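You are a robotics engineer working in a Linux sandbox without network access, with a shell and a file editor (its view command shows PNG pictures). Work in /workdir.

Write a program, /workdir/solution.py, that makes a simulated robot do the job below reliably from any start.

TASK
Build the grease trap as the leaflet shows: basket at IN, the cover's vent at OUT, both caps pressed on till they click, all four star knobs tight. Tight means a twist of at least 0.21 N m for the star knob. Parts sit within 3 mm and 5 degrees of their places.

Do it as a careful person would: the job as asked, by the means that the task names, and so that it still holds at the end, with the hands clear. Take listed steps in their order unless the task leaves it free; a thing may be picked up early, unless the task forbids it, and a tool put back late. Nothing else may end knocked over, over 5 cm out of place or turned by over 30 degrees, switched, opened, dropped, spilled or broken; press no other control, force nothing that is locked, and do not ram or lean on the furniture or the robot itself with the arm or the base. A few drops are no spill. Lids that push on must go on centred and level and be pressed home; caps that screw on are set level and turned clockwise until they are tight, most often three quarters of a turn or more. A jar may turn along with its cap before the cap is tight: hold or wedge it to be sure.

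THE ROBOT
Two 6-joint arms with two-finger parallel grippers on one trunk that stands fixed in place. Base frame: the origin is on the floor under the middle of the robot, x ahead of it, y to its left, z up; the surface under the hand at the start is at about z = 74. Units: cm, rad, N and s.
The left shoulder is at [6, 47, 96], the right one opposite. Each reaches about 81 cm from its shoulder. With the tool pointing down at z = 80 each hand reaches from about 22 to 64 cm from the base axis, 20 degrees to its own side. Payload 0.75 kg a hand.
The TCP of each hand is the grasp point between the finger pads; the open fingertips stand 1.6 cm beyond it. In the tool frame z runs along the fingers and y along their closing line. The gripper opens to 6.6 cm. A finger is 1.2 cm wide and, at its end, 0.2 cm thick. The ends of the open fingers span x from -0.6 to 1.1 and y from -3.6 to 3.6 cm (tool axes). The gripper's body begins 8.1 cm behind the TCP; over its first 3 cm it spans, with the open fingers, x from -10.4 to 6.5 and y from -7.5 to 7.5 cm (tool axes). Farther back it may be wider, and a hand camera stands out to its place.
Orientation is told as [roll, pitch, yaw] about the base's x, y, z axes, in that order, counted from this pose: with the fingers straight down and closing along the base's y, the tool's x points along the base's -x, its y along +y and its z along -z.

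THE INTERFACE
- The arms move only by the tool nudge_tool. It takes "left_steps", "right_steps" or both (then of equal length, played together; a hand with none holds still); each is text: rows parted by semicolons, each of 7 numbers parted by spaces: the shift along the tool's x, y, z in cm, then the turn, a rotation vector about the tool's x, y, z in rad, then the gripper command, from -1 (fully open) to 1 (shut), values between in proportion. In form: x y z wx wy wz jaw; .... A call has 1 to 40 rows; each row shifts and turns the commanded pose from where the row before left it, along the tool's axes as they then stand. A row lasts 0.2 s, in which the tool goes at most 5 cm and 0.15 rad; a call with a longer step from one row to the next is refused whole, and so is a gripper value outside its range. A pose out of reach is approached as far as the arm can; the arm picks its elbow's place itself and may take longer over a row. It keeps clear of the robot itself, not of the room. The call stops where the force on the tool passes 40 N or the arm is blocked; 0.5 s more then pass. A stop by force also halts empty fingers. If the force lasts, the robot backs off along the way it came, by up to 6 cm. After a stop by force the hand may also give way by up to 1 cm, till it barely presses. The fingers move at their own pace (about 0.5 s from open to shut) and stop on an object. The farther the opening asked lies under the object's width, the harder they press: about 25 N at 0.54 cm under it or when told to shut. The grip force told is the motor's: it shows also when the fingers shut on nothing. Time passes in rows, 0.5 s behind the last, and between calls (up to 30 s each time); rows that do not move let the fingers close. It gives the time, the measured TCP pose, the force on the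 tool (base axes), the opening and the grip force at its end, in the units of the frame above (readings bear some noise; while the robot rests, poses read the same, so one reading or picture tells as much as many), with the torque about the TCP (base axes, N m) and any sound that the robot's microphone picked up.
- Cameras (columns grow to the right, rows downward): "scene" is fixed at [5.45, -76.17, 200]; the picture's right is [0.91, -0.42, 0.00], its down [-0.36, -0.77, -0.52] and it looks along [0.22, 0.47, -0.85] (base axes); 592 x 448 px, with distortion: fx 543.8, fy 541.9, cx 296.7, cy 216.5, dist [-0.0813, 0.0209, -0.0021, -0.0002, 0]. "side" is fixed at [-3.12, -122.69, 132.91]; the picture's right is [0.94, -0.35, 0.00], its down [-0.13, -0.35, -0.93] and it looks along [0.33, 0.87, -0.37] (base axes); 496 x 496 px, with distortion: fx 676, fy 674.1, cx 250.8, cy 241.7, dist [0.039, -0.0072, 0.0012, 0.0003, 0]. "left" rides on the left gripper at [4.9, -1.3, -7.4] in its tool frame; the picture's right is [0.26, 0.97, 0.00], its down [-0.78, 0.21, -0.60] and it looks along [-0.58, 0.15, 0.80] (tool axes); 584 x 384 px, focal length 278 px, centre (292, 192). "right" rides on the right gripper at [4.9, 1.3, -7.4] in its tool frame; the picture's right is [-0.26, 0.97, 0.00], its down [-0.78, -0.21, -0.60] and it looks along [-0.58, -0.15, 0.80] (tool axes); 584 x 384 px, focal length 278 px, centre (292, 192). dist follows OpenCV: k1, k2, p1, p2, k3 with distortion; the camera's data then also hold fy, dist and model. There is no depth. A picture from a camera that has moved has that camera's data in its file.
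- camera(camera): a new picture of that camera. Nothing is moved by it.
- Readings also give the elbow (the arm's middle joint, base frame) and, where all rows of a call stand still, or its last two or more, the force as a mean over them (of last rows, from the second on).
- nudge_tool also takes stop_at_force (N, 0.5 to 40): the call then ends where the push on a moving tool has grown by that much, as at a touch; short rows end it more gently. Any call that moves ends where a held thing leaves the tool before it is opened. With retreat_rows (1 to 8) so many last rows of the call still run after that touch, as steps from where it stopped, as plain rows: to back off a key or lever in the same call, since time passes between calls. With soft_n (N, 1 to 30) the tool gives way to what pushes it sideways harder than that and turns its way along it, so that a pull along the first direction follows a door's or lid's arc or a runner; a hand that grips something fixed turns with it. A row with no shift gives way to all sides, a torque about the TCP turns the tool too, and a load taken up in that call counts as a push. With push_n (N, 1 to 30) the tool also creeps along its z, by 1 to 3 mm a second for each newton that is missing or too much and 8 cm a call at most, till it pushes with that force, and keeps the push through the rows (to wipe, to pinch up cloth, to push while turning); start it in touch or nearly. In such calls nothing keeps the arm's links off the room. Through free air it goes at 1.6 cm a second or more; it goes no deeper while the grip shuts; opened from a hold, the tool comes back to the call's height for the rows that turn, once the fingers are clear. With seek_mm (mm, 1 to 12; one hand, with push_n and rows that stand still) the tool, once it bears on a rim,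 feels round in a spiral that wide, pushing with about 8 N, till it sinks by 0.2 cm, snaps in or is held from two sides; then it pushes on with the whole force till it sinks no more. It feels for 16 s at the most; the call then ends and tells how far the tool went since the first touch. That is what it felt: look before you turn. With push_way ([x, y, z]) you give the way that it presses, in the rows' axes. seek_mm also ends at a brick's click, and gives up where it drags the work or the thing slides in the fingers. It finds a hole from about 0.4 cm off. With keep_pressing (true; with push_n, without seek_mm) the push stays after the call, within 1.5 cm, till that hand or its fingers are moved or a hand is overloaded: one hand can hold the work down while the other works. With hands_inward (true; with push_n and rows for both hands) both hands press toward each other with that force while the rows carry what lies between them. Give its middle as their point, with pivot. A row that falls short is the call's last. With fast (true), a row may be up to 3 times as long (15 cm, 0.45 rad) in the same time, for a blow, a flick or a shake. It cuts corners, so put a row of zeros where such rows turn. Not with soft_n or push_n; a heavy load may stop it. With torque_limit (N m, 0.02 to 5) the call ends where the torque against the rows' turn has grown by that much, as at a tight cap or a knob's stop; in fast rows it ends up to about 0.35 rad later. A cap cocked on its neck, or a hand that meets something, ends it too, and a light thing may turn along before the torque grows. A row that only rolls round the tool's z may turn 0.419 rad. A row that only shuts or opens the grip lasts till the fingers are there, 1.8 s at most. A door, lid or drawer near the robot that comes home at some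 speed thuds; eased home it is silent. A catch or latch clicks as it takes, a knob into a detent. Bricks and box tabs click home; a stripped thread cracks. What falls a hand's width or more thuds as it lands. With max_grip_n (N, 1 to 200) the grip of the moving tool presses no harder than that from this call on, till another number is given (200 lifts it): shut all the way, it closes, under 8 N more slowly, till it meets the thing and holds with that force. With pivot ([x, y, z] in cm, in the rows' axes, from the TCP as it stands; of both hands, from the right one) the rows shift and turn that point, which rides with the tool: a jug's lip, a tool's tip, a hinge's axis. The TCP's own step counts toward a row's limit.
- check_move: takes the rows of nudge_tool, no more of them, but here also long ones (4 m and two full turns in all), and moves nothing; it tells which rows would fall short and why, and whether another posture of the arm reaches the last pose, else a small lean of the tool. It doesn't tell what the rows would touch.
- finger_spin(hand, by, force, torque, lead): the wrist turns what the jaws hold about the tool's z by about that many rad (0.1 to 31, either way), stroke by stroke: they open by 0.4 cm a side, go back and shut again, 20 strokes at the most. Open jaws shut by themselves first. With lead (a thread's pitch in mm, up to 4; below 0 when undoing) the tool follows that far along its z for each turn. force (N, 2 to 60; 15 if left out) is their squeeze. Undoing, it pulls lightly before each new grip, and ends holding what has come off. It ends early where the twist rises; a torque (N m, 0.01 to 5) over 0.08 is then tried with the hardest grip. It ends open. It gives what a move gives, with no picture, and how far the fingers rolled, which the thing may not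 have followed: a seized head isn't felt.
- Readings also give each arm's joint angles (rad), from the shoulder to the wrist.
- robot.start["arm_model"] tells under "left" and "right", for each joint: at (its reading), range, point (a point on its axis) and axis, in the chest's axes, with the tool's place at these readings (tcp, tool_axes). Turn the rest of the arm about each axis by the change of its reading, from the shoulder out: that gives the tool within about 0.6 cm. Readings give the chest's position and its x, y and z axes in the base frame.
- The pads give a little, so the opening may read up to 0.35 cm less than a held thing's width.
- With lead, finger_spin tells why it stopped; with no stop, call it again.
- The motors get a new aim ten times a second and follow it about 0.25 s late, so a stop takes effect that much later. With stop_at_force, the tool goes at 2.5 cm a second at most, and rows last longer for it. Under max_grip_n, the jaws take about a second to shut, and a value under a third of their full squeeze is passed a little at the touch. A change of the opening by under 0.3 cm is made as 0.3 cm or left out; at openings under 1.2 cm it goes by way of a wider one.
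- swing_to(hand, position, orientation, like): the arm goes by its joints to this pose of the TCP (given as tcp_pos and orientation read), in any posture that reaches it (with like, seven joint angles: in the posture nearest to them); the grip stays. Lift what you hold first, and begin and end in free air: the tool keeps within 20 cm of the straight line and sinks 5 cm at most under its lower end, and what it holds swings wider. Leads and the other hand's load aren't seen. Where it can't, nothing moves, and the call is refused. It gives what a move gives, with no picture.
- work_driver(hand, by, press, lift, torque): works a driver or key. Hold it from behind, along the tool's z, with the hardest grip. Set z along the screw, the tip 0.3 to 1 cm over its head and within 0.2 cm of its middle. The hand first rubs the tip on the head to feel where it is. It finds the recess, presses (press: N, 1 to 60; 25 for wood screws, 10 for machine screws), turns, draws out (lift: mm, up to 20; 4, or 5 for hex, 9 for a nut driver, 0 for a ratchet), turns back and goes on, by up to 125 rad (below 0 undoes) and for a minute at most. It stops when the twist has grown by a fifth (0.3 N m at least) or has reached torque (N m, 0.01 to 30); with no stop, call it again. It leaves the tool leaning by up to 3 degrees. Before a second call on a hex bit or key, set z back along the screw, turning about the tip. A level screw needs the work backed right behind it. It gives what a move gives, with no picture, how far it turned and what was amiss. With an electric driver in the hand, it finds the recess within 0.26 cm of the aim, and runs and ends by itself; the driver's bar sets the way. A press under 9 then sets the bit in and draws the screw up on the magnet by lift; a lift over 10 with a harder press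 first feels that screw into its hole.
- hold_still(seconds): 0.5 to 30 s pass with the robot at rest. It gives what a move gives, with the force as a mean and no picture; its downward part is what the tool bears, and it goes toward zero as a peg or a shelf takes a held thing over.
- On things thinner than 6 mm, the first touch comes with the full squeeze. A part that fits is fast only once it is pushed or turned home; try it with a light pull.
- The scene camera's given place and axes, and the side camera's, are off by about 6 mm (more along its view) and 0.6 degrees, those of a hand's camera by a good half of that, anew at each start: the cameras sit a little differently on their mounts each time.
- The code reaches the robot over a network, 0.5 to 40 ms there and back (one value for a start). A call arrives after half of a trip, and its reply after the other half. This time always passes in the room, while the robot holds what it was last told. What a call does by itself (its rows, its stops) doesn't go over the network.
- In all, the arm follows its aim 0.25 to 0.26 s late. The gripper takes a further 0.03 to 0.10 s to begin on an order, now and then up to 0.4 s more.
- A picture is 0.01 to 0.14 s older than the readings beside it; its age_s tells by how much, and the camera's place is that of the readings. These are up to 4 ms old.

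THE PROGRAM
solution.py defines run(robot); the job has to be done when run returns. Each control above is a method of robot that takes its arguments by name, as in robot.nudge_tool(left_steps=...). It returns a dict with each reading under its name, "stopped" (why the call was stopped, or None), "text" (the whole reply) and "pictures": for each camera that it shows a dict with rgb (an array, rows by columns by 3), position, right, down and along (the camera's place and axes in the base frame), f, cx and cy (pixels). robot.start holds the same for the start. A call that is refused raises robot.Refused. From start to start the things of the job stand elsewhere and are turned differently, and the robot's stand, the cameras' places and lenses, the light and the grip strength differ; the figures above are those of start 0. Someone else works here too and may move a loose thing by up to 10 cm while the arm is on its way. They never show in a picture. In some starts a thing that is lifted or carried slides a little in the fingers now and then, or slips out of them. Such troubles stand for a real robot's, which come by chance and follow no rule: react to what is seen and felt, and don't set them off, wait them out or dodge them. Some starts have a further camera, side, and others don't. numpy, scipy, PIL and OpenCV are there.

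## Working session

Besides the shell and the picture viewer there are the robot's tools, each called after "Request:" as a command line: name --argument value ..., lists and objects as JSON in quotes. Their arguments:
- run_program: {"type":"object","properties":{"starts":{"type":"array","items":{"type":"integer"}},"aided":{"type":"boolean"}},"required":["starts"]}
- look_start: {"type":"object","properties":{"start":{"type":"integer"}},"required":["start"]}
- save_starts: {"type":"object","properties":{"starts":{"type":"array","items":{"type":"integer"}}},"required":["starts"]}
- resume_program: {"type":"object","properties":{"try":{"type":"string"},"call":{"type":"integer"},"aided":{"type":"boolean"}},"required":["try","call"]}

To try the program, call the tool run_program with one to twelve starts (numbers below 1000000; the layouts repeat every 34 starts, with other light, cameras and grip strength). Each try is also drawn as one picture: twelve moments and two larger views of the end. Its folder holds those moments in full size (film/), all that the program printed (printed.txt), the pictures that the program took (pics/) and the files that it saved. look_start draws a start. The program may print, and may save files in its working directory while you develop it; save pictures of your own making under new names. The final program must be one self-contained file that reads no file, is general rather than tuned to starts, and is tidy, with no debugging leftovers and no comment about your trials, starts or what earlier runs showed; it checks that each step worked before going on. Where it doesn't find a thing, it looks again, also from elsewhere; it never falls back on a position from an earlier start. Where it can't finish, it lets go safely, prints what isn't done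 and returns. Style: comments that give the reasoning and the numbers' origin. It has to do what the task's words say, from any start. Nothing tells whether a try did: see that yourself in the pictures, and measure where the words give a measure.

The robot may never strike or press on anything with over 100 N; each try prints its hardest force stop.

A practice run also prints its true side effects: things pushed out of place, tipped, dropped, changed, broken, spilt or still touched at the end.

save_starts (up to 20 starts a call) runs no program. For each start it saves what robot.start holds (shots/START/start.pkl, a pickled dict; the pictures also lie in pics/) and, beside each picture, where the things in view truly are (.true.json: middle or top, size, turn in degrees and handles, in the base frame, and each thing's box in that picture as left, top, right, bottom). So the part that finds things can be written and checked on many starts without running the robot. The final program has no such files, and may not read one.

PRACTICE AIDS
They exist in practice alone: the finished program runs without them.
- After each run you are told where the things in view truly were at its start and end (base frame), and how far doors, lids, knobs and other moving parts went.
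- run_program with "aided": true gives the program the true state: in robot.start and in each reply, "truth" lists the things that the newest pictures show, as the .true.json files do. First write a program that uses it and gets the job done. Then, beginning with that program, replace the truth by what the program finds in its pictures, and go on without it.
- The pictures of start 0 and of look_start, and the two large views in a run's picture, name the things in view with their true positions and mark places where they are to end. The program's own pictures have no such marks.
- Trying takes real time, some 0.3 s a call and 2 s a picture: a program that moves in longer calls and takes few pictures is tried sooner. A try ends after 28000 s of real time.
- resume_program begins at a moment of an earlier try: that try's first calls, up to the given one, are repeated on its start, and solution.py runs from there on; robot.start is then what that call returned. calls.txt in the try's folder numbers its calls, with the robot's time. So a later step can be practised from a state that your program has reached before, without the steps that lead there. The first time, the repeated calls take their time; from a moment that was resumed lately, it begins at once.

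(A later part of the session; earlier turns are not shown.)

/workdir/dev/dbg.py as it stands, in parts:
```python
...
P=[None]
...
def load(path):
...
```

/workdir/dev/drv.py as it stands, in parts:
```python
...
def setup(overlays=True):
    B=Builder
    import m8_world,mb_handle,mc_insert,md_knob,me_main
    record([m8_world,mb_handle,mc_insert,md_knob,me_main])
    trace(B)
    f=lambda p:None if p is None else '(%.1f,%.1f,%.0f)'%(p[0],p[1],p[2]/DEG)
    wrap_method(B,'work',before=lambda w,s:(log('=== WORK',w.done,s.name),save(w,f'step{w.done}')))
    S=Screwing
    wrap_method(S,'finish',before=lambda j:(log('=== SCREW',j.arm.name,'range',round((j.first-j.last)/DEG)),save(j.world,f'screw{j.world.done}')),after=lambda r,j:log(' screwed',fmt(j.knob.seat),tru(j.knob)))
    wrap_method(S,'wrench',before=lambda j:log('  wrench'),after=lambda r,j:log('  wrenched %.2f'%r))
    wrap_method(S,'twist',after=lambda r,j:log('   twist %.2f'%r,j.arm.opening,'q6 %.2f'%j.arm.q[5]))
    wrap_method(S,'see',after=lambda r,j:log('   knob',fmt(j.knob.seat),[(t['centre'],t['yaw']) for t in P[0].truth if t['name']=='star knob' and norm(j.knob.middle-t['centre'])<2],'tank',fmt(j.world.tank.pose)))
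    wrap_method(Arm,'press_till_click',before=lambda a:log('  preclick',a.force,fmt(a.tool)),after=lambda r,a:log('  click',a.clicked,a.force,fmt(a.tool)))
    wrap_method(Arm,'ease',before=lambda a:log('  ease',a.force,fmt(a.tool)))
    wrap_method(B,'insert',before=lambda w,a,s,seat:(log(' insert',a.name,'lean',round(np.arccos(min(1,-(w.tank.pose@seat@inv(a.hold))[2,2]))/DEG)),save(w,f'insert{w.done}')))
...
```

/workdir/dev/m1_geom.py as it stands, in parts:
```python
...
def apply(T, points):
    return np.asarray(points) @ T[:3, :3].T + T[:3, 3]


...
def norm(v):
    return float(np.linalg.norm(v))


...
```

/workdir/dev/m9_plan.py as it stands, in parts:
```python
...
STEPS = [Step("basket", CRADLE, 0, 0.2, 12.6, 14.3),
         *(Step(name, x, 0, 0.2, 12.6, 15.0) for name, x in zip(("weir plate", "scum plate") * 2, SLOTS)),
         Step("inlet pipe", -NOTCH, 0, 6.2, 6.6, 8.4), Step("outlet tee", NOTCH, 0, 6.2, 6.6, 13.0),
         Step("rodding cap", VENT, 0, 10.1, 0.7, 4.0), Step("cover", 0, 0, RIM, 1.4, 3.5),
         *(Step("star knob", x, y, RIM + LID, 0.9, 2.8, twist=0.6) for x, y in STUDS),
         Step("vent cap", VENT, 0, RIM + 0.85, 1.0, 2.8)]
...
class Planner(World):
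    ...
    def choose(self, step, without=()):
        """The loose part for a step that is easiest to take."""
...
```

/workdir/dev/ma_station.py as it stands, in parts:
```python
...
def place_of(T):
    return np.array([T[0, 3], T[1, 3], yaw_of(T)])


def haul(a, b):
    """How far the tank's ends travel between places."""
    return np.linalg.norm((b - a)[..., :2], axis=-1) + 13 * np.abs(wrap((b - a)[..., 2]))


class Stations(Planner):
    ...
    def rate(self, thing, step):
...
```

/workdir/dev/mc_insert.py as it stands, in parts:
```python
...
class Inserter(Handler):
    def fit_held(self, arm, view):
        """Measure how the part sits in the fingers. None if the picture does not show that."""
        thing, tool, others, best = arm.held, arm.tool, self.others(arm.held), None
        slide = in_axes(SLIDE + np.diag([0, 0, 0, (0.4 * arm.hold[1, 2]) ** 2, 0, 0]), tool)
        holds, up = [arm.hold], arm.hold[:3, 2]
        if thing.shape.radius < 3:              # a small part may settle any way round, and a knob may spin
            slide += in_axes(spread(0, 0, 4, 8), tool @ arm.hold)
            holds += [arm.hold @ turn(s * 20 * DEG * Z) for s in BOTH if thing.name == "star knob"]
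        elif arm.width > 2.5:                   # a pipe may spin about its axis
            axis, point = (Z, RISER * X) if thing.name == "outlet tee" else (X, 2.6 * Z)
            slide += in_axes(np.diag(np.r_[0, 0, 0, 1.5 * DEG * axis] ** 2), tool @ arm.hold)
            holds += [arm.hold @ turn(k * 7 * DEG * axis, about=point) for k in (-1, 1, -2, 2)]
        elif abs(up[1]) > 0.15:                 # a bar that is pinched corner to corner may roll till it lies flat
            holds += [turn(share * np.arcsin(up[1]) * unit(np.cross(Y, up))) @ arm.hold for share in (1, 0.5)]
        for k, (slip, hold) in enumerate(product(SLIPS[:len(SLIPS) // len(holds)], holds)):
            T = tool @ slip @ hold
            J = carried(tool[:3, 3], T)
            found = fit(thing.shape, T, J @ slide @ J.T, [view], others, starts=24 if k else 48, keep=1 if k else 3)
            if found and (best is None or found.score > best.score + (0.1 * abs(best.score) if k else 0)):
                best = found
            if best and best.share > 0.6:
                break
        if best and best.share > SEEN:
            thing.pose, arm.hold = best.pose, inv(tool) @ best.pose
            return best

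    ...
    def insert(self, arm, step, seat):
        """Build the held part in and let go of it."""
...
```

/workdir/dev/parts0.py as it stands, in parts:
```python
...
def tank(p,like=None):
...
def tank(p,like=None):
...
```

View /workdir/tmp/a.png

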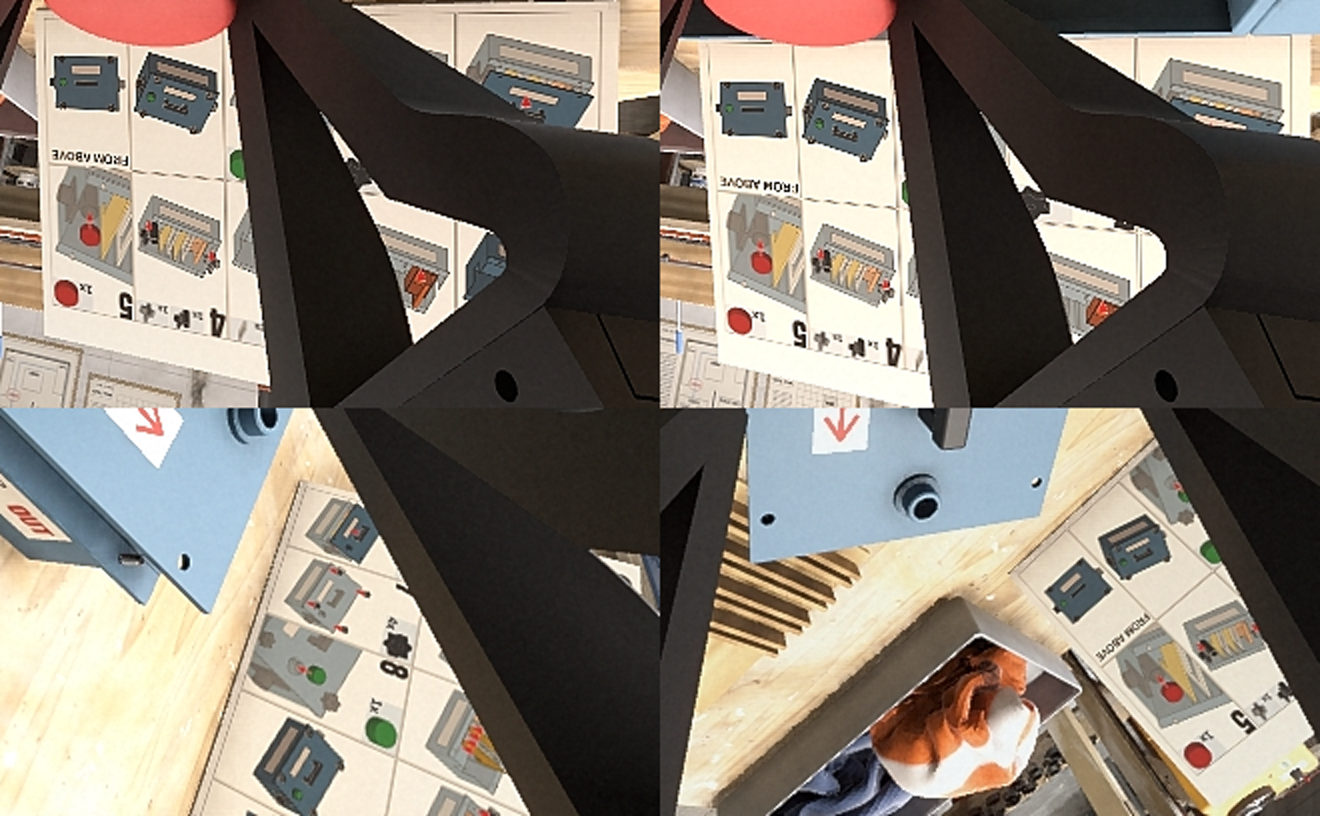

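```bash
cd /workdir; export OMP_NUM_THREADS=1; for d in runs/046_*; do echo -n "$d: "; grep -E "=== WORK|station" $d/out.txt | sed -n '/WORK 7/,$p' | grep -v "None" | sed 's/=== WORK//; s/star knob//; s/station//' | tr -d '\n' | tr -s ' '; echo; done; ls runs/046_start104 | head -50 | tr '\n' ' '; sed -n 1,90p dev/dbg.py
```

```text
runs/046_start172: 327 7 rodding cap339 7 rodding cap375 8 cover379 (40.6,-6.2,99) -> (39.0,-3.5,-90)464 9 468 (38.9,-3.9,-90) -> (43.5,-5.0,-60)524 (43.7,-5.1,-66) -> (43.5,-5.0,0)645 10 759 11 763 (43.8,-5.3,0) -> (45.0,-5.0,140)923 12 927 (45.2,-5.0,137) -> (45.0,-5.0,110)1072 13 vent cap
runs/046_start176: 303 7 rodding cap341 8 cover345 (43.5,-7.9,89) -> (48.0,-0.5,0)387 8 cover403 8 cover435 9 565 10 771 11 775 (47.3,0.4,-2) -> (49.5,-3.5,160)938 12 942 (49.4,-3.8,159) -> (45.0,-6.5,100)1186 13 vent cap
runs/046_start177: 438 7 rodding cap474 8 cover506 9 561 (44.0,-3.9,-91) -> (49.5,-3.5,-20)665 10 787 11 791 (49.4,-3.4,-19) -> (51.0,-3.5,150)943 12 947 (50.8,-3.6,151) -> (43.5,-3.5,90)1081 13 vent cap
runs/046_start178: 335 7 rodding cap340 (43.4,-4.9,-90) -> (43.5,-8.0,90)429 8 cover433 (44.2,-8.2,87) -> (46.5,-5.0,-80)520 9 560 (46.8,-4.8,-82) -> (49.5,-3.5,-10)663 10 763 10 886 11 896 (49.6,-3.2,-11) -> (49.5,-3.5,-170)1061 12 1065 (49.2,-3.5,-169) -> (46.5,-5.0,100)1210 13 vent cap
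runs/046_start179: 335 7 rodding cap339 (40.4,-3.7,-42) -> (39.0,4.0,-10)391 8 cover417 9 539 10 585 (38.0,3.8,-11) -> (36.0,-3.5,100)714 11 836 11 939 12 1074 13 vent cap
runs/046_start180: 331 7 rodding cap337 (35.9,-0.6,-1) -> (34.5,16.0,0)389 8 cover413 8 cover439 9 543 10 672 11 784 12 897 13 vent cap
runs/046_start182: 306 7 rodding cap311 (40.6,-9.9,-81) -> (45.0,-3.5,-180)365 8 cover370 (45.0,-3.7,180) -> (40.5,-9.5,-80)447 9 487 (40.2,-9.2,-78) -> (45.0,-6.5,0)594 10 636 (45.0,-6.7,0) -> (46.5,-8.0,150)753 11 858 12 862 (47.0,-8.4,147) -> (40.5,-9.5,100)996 13 vent cap
runs/046_start183: 300 7 rodding cap305 (38.9,-5.0,-40) -> (33.0,-3.5,-90)355 8 cover386 9 507 10 626 11 636 (32.7,-3.5,-90) -> (39.0,-6.5,120)825 12 946 13 vent cap
runs/046_start184: 371 7 rodding cap376 (41.0,-5.2,99) -> (43.5,5.5,0)433 8 cover461 9 466 (43.0,5.6,0) -> (45.0,-2.0,-50)609 10 752 11 756 (45.1,-1.8,-49) -> (48.0,-2.0,140)947 12 951 (47.8,-2.2,145) -> (48.0,-2.0,120)987 12 1122 13 vent cap
runs/046_start185: 367 7 rodding cap371 (45.4,0.1,-30) -> (42.0,4.0,0)420 8 cover450 9 454 (41.8,3.6,-1) -> (45.0,-2.0,-50)588 10 628 (45.0,-1.8,-48) -> (43.5,-2.0,120)747 11 858 12 985 13 vent cap989 (43.3,-1.4,115) -> (45.0,-3.5,130)
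runs/046_start186: 324 7 rodding cap359 8 cover387 9 559 10 608 (39.9,4.3,-20) -> (39.0,4.0,90)713 11 855 12 986 13 vent cap
runs/046_start187: 327 7 rodding cap339 7 rodding cap371 8 cover399 9 516 10 566 (34.4,-3.2,-91) -> (39.0,-6.5,120)693 11 817 12 930 13 vent cap
"""Development helpers: call counting, checkpoints, logs."""
import sys,os,pickle,time,traceback,glob
import m3_parts,m7_find,m4_vision
from m1_geom import *
np.set_printoptions(precision=2,suppress=True,linewidth=200)
T0=time.process_time()
class Proxy:
    def __init__(s,robot,n=0): s.__dict__.update(r=robot,n=n,truth={},clock=0,last=None,shots=0); open('first_call','w').write(str(n))
    def __getattr__(s,k):
        v=getattr(s.r,k)
        if k in('Refused','start'): return v
        def f(**kw):
            s.n+=1; r=v(**kw); s.clock=r.get('clock',s.clock); s.last=r
            if r.get('stopped'): log('   STOP',k,r['stopped'])
            for l in r.get('text','').splitlines():
                if l.startswith('heard'): log('   SOUND',l,r.get('heard'))
            th=r.get('truth'); s.shots+=k=='camera'
            if th and k=='camera':
                s.truth=th['things'] if isinstance(th,dict) else th
            return r
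        return f
P=[None]
def log(*a): print(f'{P[0].n if P[0] else 0}',*a,flush=True)
def ids():
    d={id(v):('k',k) for k,v in m7_find.KINDS.items()}; d.update({id(v):('s',k) for k,v in m3_parts.SHAPES.items()}); return d
def save(obj,tag):
    D=ids()
    class Pk(pickle.Pickler):
        def persistent_id(s,o): return ('r',0) if o is P[0] else D.get(id(o))
    Pk(open(f'ck_{P[0].n}.pkl','wb')).dump(obj); log('CK',tag,f'{P[0].clock:.0f}s cpu{time.process_time()-T0:.0f}')
def load(path):
    class Up(pickle.Unpickler):
        def persistent_load(s,p): return P[0] if p[0]=='r' else (m7_find.KINDS if p[0]=='k' else m3_parts.SHAPES)[p[1]]
    w=Up(open(path,'rb')).load()
    from copy import copy
    for t in w.things: t.__dict__.setdefault('misses',[]); t.__dict__.setdefault('clicked',False); t.__dict__.setdefault('built_in',t.seat is not None)
    for a in w.arms: a.__dict__.setdefault('clicked',False)
    if not hasattr(w,'pieces'):
        w.pieces=[]; w.tank.kind=copy(w.tank.kind)
        for t in list(w.things):
            if t.seat is not None: t.seat[2,3]=0.2 if t.seat[2,3]<1 else 6.2; w.absorb(t)
    if w.scene: w.scene.k=0
    return w
def fmt(T): return f'({T[0,3]:.2f} {T[1,3]:.2f} {T[2,3]:.2f} y{yaw_of(T)/DEG:.1f} t{tilt_of(T)/DEG:.1f})'
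def stp(v): return '('+' '.join(f'{x:.2f}' for x in v[:3])+' | '+' '.join(f'{x/DEG:.1f}' for x in v[3:])+')'
NM={'tank':'grease trap tank','closed tank':'grease trap cover','basket':'strainer basket','cover':'grease trap cover','board':'lid board','rack':'trap parts board'}
def tru(thing):
    c=[t for t in P[0].truth if t['name']==NM.get(thing.name,thing.name)]
    if not c: return 'truth?'
    m=apply(thing.pose,[0,0,14.83] if thing.name=='closed tank' else m3_parts.SHAPES[thing.name].middle)
    t=min(c,key=lambda t:norm(m-t['centre']))
    return f"E{np.round(m-t['centre'],2)} Y{t['yaw']:.0f} T{t['tilt']}"
VIEWS=[]
def keep(view,things,tag):
    """Save an overlay picture."""
    from show import overlay
    os.makedirs('ov',exist_ok=True)
    cv2.imwrite(f'ov/{P[0].n:04d}_{len(VIEWS):03d}_{tag}.jpg',overlay(view,things,2,tag=f'{P[0].n} {tag}'),[1,88]); VIEWS.append(0)
def wrap_method(cls,name,before=None,after=None):
    f=getattr(cls,name)
    def g(self,*a,**k):
        if before: before(self,*a,**k)
        r=f(self,*a,**k)
        if after: after(r,self,*a,**k)
        return r
    setattr(cls,name,g)
def start(robot,n=0):
    sys.stdout=open('out.txt','w',buffering=1); P[0]=Proxy(robot,n); return P[0]
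FITS=[]
def record(mods):
    """Keep every fit's inputs, for replay offline."""
    import m4_vision
    V=m4_vision.View; init=V.__init__; names={id(v):k for k,v in m3_parts.SHAPES.items()}
    def vi(s,*a,**k): init(s,*a,**k); s.k=P[0].shots
    V.__init__=vi
    out=open('fits.pkl','wb')
    def fit(shape,T,cov,views,others=(),**k):
        r=m4_vision.fit(shape,T,cov,views,others,**k)
        for s in [shape]+[s for s,_ in others]:
            if id(s) not in names: names[id(s)]='tank%d'%len(names); FITS.append(s); pickle.dump(dict(new=names[id(s)],shape=s),out)
        if 1:
            pickle.dump(dict(n=P[0].n,by=sys._getframe(1).f_code.co_name,name=names[id(shape)],T=T,cov=cov,k=k,views=[(v.k,v.pose,cv2.imencode('.png',v.free.astype(np.uint8))[1]) for v in views],others=[(names.get(id(s)),p) for s,p in others],res=r and (r.pose,r.share,r.count),truth=P[0].truth),out); out.flush()
        P[0].__dict__['fit']=r
        return r
    for m in mods: m.fit=fit
def trace(cls):
    """Log the main methods."""
    wrap_method(cls,'recognise',after=lambda r,w,t,views,hint:log(' rec',t.name,r,fmt(t.pose),tru(t)))
    wrap_method(cls,'take',before=lambda w,a,t,g:log(' take',a.name,t.name,g),after=lambda r,w,a,t,g:log('  took',a.opening,'lean',round(np.arccos(min(1,-a.tool[2,2]))/DEG),tru(t)))
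    wrap_method(cls,'fit_held',after=lambda r,w,a,view:log('  held',r and f'{r.share:.2f} n{r.count}','hold',a.hold[:3,3],'%.0f'%(np.arctan2(a.hold[0,2],-a.hold[2,2])/DEG),a.opening))ls: cannot access 'runs/046_start104': No such file or directory
```

```bash
cd /workdir; export OMP_NUM_THREADS=1; cat > tmp/t100.py <<'E'
import sys; sys.path.insert(0,'dev')
from drv import *
import re
class R: 
    class Refused(Exception): pass
P[0]=None
for d in sorted(glob.glob('runs/046_*')):
    n=[int(l.split()[0]) for l in open(d+'/out.txt') if 'CK step9 ' in l][0]
    w=load(f'{d}/ck_{n}.pkl')
    here=place_of(w.tank.pose); k=np.argmin(haul(here,w.stations))
    knob=w.choose(STEPS[9])
    c=np.array([w.rate(knob,s) for s in STEPS[9:13]]).T
    reach=[[round(norm(apply(w.tank.pose,s.seat[:3,3])[:2]-a.shoulder[:2])) for a in w.arms] for s in STEPS[9:13]]
    print(d[-3:],here*[1,1,57.3],'now',c[k],'then',w.station_costs[k,8:],reach,'min',c.min(0))
E
python tmp/t100.py
```

```text
172 [ 38.91  -3.93 -89.97] now [ 0.48 12.    5.21  5.22] then [1.91 0.85 4.2  5.04 5.05 2.68] [[47, 58], [58, 68], [65, 41], [74, 53]] min [0.45 0.46 0.46 0.45]
176 [48.41 -0.97 -2.33] now [ 5.22  0.25 12.   12.  ] then [ 1.94  5.05  0.14 12.   12.   12.  ] [[65, 49], [51, 64], [77, 64], [66, 76]] min [0.22 0.22 0.22 0.22]
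177 [ 44.02  -3.76 -91.9 ] now [ 0.62 12.    5.21 12.  ] then [1.13 1.03 6.44 5.04 8.16 5.43] [[50, 61], [63, 71], [67, 44], [77, 57]] min [0.61 0.61 0.61 0.61]
178 [ 46.86  -4.81 -82.1 ] now [ 0.21 12.    5.23 12.  ] then [ 1.41  0.07  4.12  5.06 12.    5.45] [[53, 59], [63, 72], [71, 46], [79, 61]] min [0.21 0.23 0.23 0.21]
179 [ 37.92   3.82 -11.34] now [ 0.45  0.23 12.   12.  ] then [0.14 0.16 0.1  8.2  3.32 1.58] [[54, 49], [40, 66], [67, 57], [57, 72]] min [0.19 0.19 0.19 0.19]
180 [34.39 15.91 -0.61] now [0.28 0.26 1.02 0.24] then [0.11 0.19 0.24 0.62 0.38 1.49] [[44, 57], [29, 74], [55, 66], [44, 81]] min [0.21 0.21 0.21 0.21]
182 [ 40.19  -9.35 -77.89] now [ 0.2  12.    5.23  5.24] then [1.46 0.06 3.53 5.06 5.07 5.29] [[54, 51], [60, 64], [73, 38], [78, 54]] min [0.2  0.23 0.23 0.2 ]
183 [ 33.08  -3.78 -91.09] now [0.28 0.36 5.2  5.22] then [0.25 0.57 0.67 2.01 5.05 2.94] [[45, 56], [55, 64], [63, 38], [71, 49]] min [0.25 0.25 0.25 0.25]
184 [42.96  5.6   0.23] now [ 5.23  0.58 12.   12.  ] then [ 1.56  1.39  1.12 12.    5.64  3.57] [[57, 51], [42, 67], [69, 64], [57, 77]] min [0.52 0.52 0.52 0.52]
185 [41.78  3.6  -0.84] now [ 5.23  0.54 12.   12.  ] then [0.28 1.52 1.07 8.92 4.34 6.04] [[58, 49], [43, 65], [70, 62], [58, 75]] min [0.48 0.49 0.49 0.48]
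186 [ 40.17   3.7  -18.36] now [ 0.56  0.55 12.   12.  ] then [0.14 0.95 0.89 8.17 4.86 2.88] [[53, 50], [42, 68], [68, 57], [60, 73]] min [0.53 0.52 0.52 0.53]
187 [ 34.56  -3.29 -91.98] now [0.57 1.1  5.2  5.22] then [0.21 0.91 1.23 1.93 5.05 2.96] [[45, 58], [55, 65], [63, 39], [71, 50]] min [0.54 0.54 0.54 0.54]
```

```bash
cd /workdir; cat tmp/ed.py; cat dev/head.txt; cat tmp/build.py; grep -n "STEPS\|\.done\|station_costs\|pieces" dev/m*_*.py
```

```text
def sub(path,*pairs):
    p='/workdir/dev/'+path; s=open(p).read()
    for a,b in zip(pairs[::2],pairs[1::2]):
        assert s.count(a)==1,(path,s.count(a),a[:80])
        s=s.replace(a,b)
    open(p,'w').write(s)
def cut(path,a,b,new):
    """Replace from the start of a up to (not including) b; b=None: to the end."""
    p='/workdir/dev/'+path; s=open(p).read()
    assert s.count(a)==1,(path,s.count(a),a); i=s.index(a); j=len(s) if b is None else s.index(b,i+1)
    open(p,'w').write(s[:i]+new+s[j:])
"""Build the grease trap as its leaflet shows.

The arms first calibrate themselves on the tank and find the kit by laying measured shapes on their cameras'
pictures. For each step of the leaflet the tank is drawn to where the arms reach it, one hand brings the part
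while the other one's camera watches, and the result is checked by sight, sound or twist before going on.
"""
import glob,re
out=[open('/workdir/dev/head.txt').read()]
for p in sorted(glob.glob('/workdir/dev/m[0-9a-z]_*.py')):
    s=re.sub(r'^from m\w_\w+ import \*\n','',open(p).read(),flags=re.M)
    out.append(s.strip('\n')+'\n\n\n')
open('/workdir/solution.py','w').write(''.join(out).rstrip('\n')+'\n')
dev/m8_world.py:28:        self.things, self.pieces, self.tank, self.scene = [], [], None, None
dev/m8_world.py:29:        self.table = self.stations = self.station_costs = None
dev/m8_world.py:63:        self.pieces.append(part)
dev/m8_world.py:66:            self.pieces = [piece for piece in self.pieces if piece.name in FITTINGS]
dev/m8_world.py:69:            [(bare, np.eye(4)), *((piece.shape, piece.seat) for piece in self.pieces)], bare.pitch)
dev/m9_plan.py:21:STEPS = [Step("basket", CRADLE, 0, 0.2, 12.6, 14.3),
dev/ma_station.py:43:        for step in STEPS:
dev/ma_station.py:45:        self.station_costs = np.array([self.rate(thing, step) for thing, step in zip(things, STEPS)]).T
dev/ma_station.py:88:        costs, here = self.station_costs[:, STEPS.index(step):].copy(), self.tank.pose
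dev/me_main.py:11:        self.done = 0                           # how many of the steps are done
dev/me_main.py:66:                if self.nearest_seat(thing, STEPS[self.done])[1] < 0:
dev/me_main.py:99:        for step in STEPS[self.done:]:
dev/me_main.py:110:            self.done, self.part, self.source = self.done + 1, None, None
dev/me_main.py:132:        print(f"Given up: {setback}. Not done: {', '.join(step.name for step in STEPS[builder.done:])}.")
```

```bash
cd /workdir; sed -n 95,210p dev/m4_vision.py; sed -n 1,60p dev/m7_find.py
```

```text
        return index, points[index], tangents[index]

    def normals(self, points, tangents):
        """Pixels of edge samples, their normals there, and the move along these for a cm in space."""
        pixels = self.project(points)
        along = unit(self.project(points + 0.01 * tangents) - pixels)
        normals = np.c_[along[:, 1], -along[:, 0]]
        depth = (points - self.pose[:3, 3]) @ self.pose[:3, 2]
        local = np.c_[normals * self.f, -(normals * (pixels - self.centre)).sum(1)] / depth[:, None]
        return pixels, normals, local @ self.pose[:3, :3].T

    def peaks(self, pixels, normals, reach):
        """Edges of the picture that cross the normals: strength (0 to 1) and offset, per half pixel."""
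        offsets = np.arange(-2 * reach - 1, 2 * reach + 2) / 2
        at = (pixels[:, None] + offsets[:, None] * normals[:, None]).astype(np.float32)
        side = np.c_[-normals[:, 1], normals[:, 0]].astype(np.float32)[:, None]
        tensor = sum(cv2.remap(self.tensor, 2 * (at + s * side) + 0.5, None, cv2.INTER_LINEAR)
                     for s in (-1.2, 0, 1.2)) / 3
        nx, ny = normals.T.astype(np.float32)
        across = (tensor * np.c_[nx * nx, 2 * nx * ny, ny * ny][:, None]).sum(2)
        lengthwise = tensor[..., 0] + tensor[..., 2] - across
        slope = np.sqrt(np.maximum(across, 0))
        before, here, after = slope[:, :-2], slope[:, 1:-1], slope[:, 2:]
        # A true edge runs the way the model's does; 4 % of the brightness per pixel counts as half sure.
        light = cv2.remap(self.light, at, None, cv2.INTER_LINEAR, borderMode=cv2.BORDER_REPLICATE)
        clear = np.sqrt(np.maximum(across - 4 * lengthwise, 0)) / light
        clear = (clear * self.shows(at, 1))[:, 1:-1]
        strength = clear ** 2 / (clear ** 2 + 0.04 ** 2) * ((here >= before) & (here > after))
        between = np.clip(0.25 * (before - after) / np.minimum(before - 2 * here + after, -1e-6), -0.25, 0.25)
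        return strength, offsets[1:-1] + between


def edge_samples(shape, T, views, others, most):
    """The visible edge samples in each view, and how far a step of the pose moves them across, in pixels."""
    samples = []
    for view in views:
        _, points, tangents = view.visible_edges(shape, T, others)
        if len(points) > most:
            keep = np.linspace(0, len(points) - 1, most).astype(int)
            points, tangents = points[keep], tangents[keep]
        if len(points):
            pixels, normals, slopes = view.normals(points, tangents)
            samples.append((view, pixels, normals, np.c_[slopes, np.cross(points - T[:3, 3], slopes)]))
    return samples


def search(shape, T, cov, views, others, starts, keep):
    """The best few poses within the spread cov about T.

    For steps this small every edge sample just slides along its normal, so the picture is read once, along
    these normals, and many starting poses climb at the same time on ever less blurred copies of it."""
    samples = edge_samples(shape, T, views, others, 350)
    if not samples:
        return []
    J = np.vstack([s[3] for s in samples]).astype(np.float32)
    reach = int(np.clip(2.7 * np.percentile(np.sqrt(((J @ cov) * J).sum(1)), 85) + 3, 5, 60))
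    strength = np.vstack([view.peaks(pixels, normals, reach)[0] for view, pixels, normals, _ in samples])
    offsets = (np.arange(strength.shape[1], dtype=np.float32) - 2 * reach) / 2
    rows = np.arange(len(J)) * strength.shape[1]
    JJ = (J[:, :, None] * J[:, None]).reshape(-1, 36)
    prior = np.linalg.inv(cov)
    steps = np.random.default_rng(0).standard_normal((starts, 6)) @ np.linalg.cholesky(cov).T
    steps[0] = 0
    for blur in np.geomspace(max(reach / 7, 1.3), 0.9, 4):
        kernel = np.exp(-0.5 * (np.arange(-int(6 * blur), int(6 * blur) + 1) / (2 * blur)) ** 2)[None]
        mass, pull = (cv2.filter2D(a, -1, kernel, borderType=cv2.BORDER_CONSTANT).ravel()
                      for a in (strength, strength * offsets))
        for _ in range(5):
            slide = steps.astype(np.float32) @ J.T
            at = rows + np.clip(np.rint(2 * slide + 2 * reach), 0, 4 * reach).astype(int)
            near = np.maximum(mass[at], 0) * (np.abs(slide) < reach)
            weight = near / (near + 0.3) / (near + 0.3) / (6 * blur ** 2)
            A = (weight * near @ JJ).reshape(-1, 6, 6) + prior
            steps = np.linalg.solve(A, (weight * pull[at] @ J)[..., None])[..., 0]
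    score = np.minimum(near, 1).sum(1) - 2 * ((steps @ prior) * steps).sum(1)
    best = []
    for k in np.argsort(-score):
        if all(np.percentile(np.abs(slide[k] - slide[j]), 85) > 2 for j in best):
            best.append(k)
            if len(best) == keep:
                break
    return [moved(T, steps[k]) for k in best]


def refine(shape, T, mean, cov, views, others):
    """Pull the shape's edges onto the nearest ones in the pictures, to a fraction of a pixel."""
    prior = np.linalg.inv(cov)
    for blurs in ((2.0, 1.6, 1.3, 1.0), (1.2, 0.9, 0.7, 0.7, 0.7)):
        samples = edge_samples(shape, T, views, others, 700)
        if not samples:
            return None
        J = np.vstack([s[3] for s in samples])
        strength, offsets = (np.vstack(a) for a in zip(*(v.peaks(p, n, 5) for v, p, n, _ in samples)))
        step, home = np.zeros(6), step_to(T, mean)
        for blur in blurs:
            near = strength * np.exp(-0.5 * ((offsets - (J @ step)[:, None]) / blur) ** 2)
            mass = near.sum(1)
            # Samples of one edge err together, so each counts as if it were off by 1.2 pixels.
            weight = 1 / (mass + 0.2) / 1.2 ** 2
            info = (J * (weight * mass)[:, None]).T @ J
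            step = np.linalg.solve(info + prior, J.T @ (weight * (near * offsets).sum(1)) + prior @ home)
        T = moved(T, step)
    off = step_to(mean, T)
    share = np.minimum(mass, 1).mean()
    return SimpleNamespace(pose=T, info=info, cov=np.linalg.inv(info + prior), share=share, count=len(J),
                           score=len(J) * (share - 0.25) - off @ prior @ off)


def fit(shape, T, cov, views, others=(), starts=48, keep=3):
    """The pose of a shape that is expected at T with the spread cov. `share` of its edges were found."""
    return best_of(refine(shape, rough, T, cov, views, others)
                   for rough in search(shape, T, cov, views, others, starts, keep))


def best_of(fits):
    return max(filter(None, fits), key=lambda found: found.score, default=None)
from m6_calib import *
# ======================================================================================
# Finding: a part's colour tells where it is, its outline how it lies, its edges the exact pose.
# ======================================================================================
LYING = TABLE + 0.4                             # loose things lie on the table, or 0.8 cm higher on a board


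def rest_poses(shape, turns):
    """The ways in which a shape with this many like sides can lie on the plane z = 0."""
    grid = shape.middle + shape.half * np.random.default_rng(0).uniform(-1, 1, (20000, 3))
    weight = grid[shape.depth(grid) > 0].mean(0)
    planes = ConvexHull(shape.corners).equations
    heights = -(planes[:, :3] @ weight + planes[:, 3])
    downs, poses = [], []
    for k in np.argsort(heights):
        down = planes[k, :3]
        # It stays on a face if its centre of weight is over that face, or all but.
        if ((planes[:, :3] @ (weight + heights[k] * down) + planes[:, 3]).max() < 0.02
                and all(down @ rot(Z * n * 2 * np.pi / turns) @ d < 0.97 for d in downs for n in range(turns))):
            downs.append(down)
            axis = unit(np.cross(down, -Z)) if abs(down[2]) < 0.9999 else X
            poses.append(frame(rot(axis * np.arccos(np.clip(-down[2], -1, 1))), -planes[k, 3] * Z))
    return poses


class Kind:
    """What a sort of thing looks like. It is the same after 1 / turns of a turn about its z."""

    def __init__(self, name, colour, turns, tumbles=True, painted=None):
        self.name, self.colour, self.turns, self.shape = name, colour, turns, SHAPES[name]
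        self.rests = rest_poses(self.shape, turns) if tumbles else [np.eye(4)]
        self.bodies = [solid.corners for solid in self.shape.solids]
        self.painted = painted or self.bodies
        self.filled = False                     # whether other parts hide much of its colour
        # For keeping clear of other things: points 1.2 cm apart on its edges, and 2.5 cm apart in between.
        spans = [zip(corners.min(0), corners.max(0)) for corners in self.bodies]
        grids = np.vstack([list(product(*(np.linspace(a, b, int((b - a) / 2.5) + 2) for a, b in span)))
                           for span in spans])
        points = np.vstack([self.shape.points, grids[self.shape.depth(grids) > -0.01]])
        self.balls = np.pad(points[np.unique(np.floor(points / 1.2), axis=0, return_index=True)[1]], ((0, 0), (0, 1)))


def rack_slot(k):
    return shift(RACK_SLOTS[k], 7.5, 0.8)


RACK_STAND = shift(-8.0, -9.0, 2.0)
PLATES = ("weir plate", "weir plate", "scum plate", "scum plate")       # as they come in the rack
SHAPES["full rack"] = joined([(SHAPES["rack"], np.eye(4)),
                              *((SHAPES[name], rack_slot(k)) for k, name in enumerate(PLATES))], 0.7)
KINDS = {kind.name: kind for kind in (
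    Kind("tank", "blue", 1, False, [solid.corners for solid in (box(-13, 13, -8, 8, 0, RIM),
                                                                 box(-13, 13, -9.9, 9.9, RIM - 0.4, RIM))]),
    Kind("closed tank", "blue", 1, False), Kind("cover", "blue", 1, False),
    Kind("full rack", "yellow", 1, False, [solid.corners for solid in SHAPES["full rack"].solids[-6:]]),
    Kind("rack", "plywood", 1, False), Kind("board", "plywood", 2, False),
    Kind("basket", "orange", 2), Kind("weir plate", "pale", 2), Kind("scum plate", "yellow", 2),
    Kind("inlet pipe", "grey", 2), Kind("outlet tee", "dark", 1), Kind("star knob", "dark", 6),
    Kind("rodding cap", "red", 12), Kind("vent cap", "green", 12))}
```

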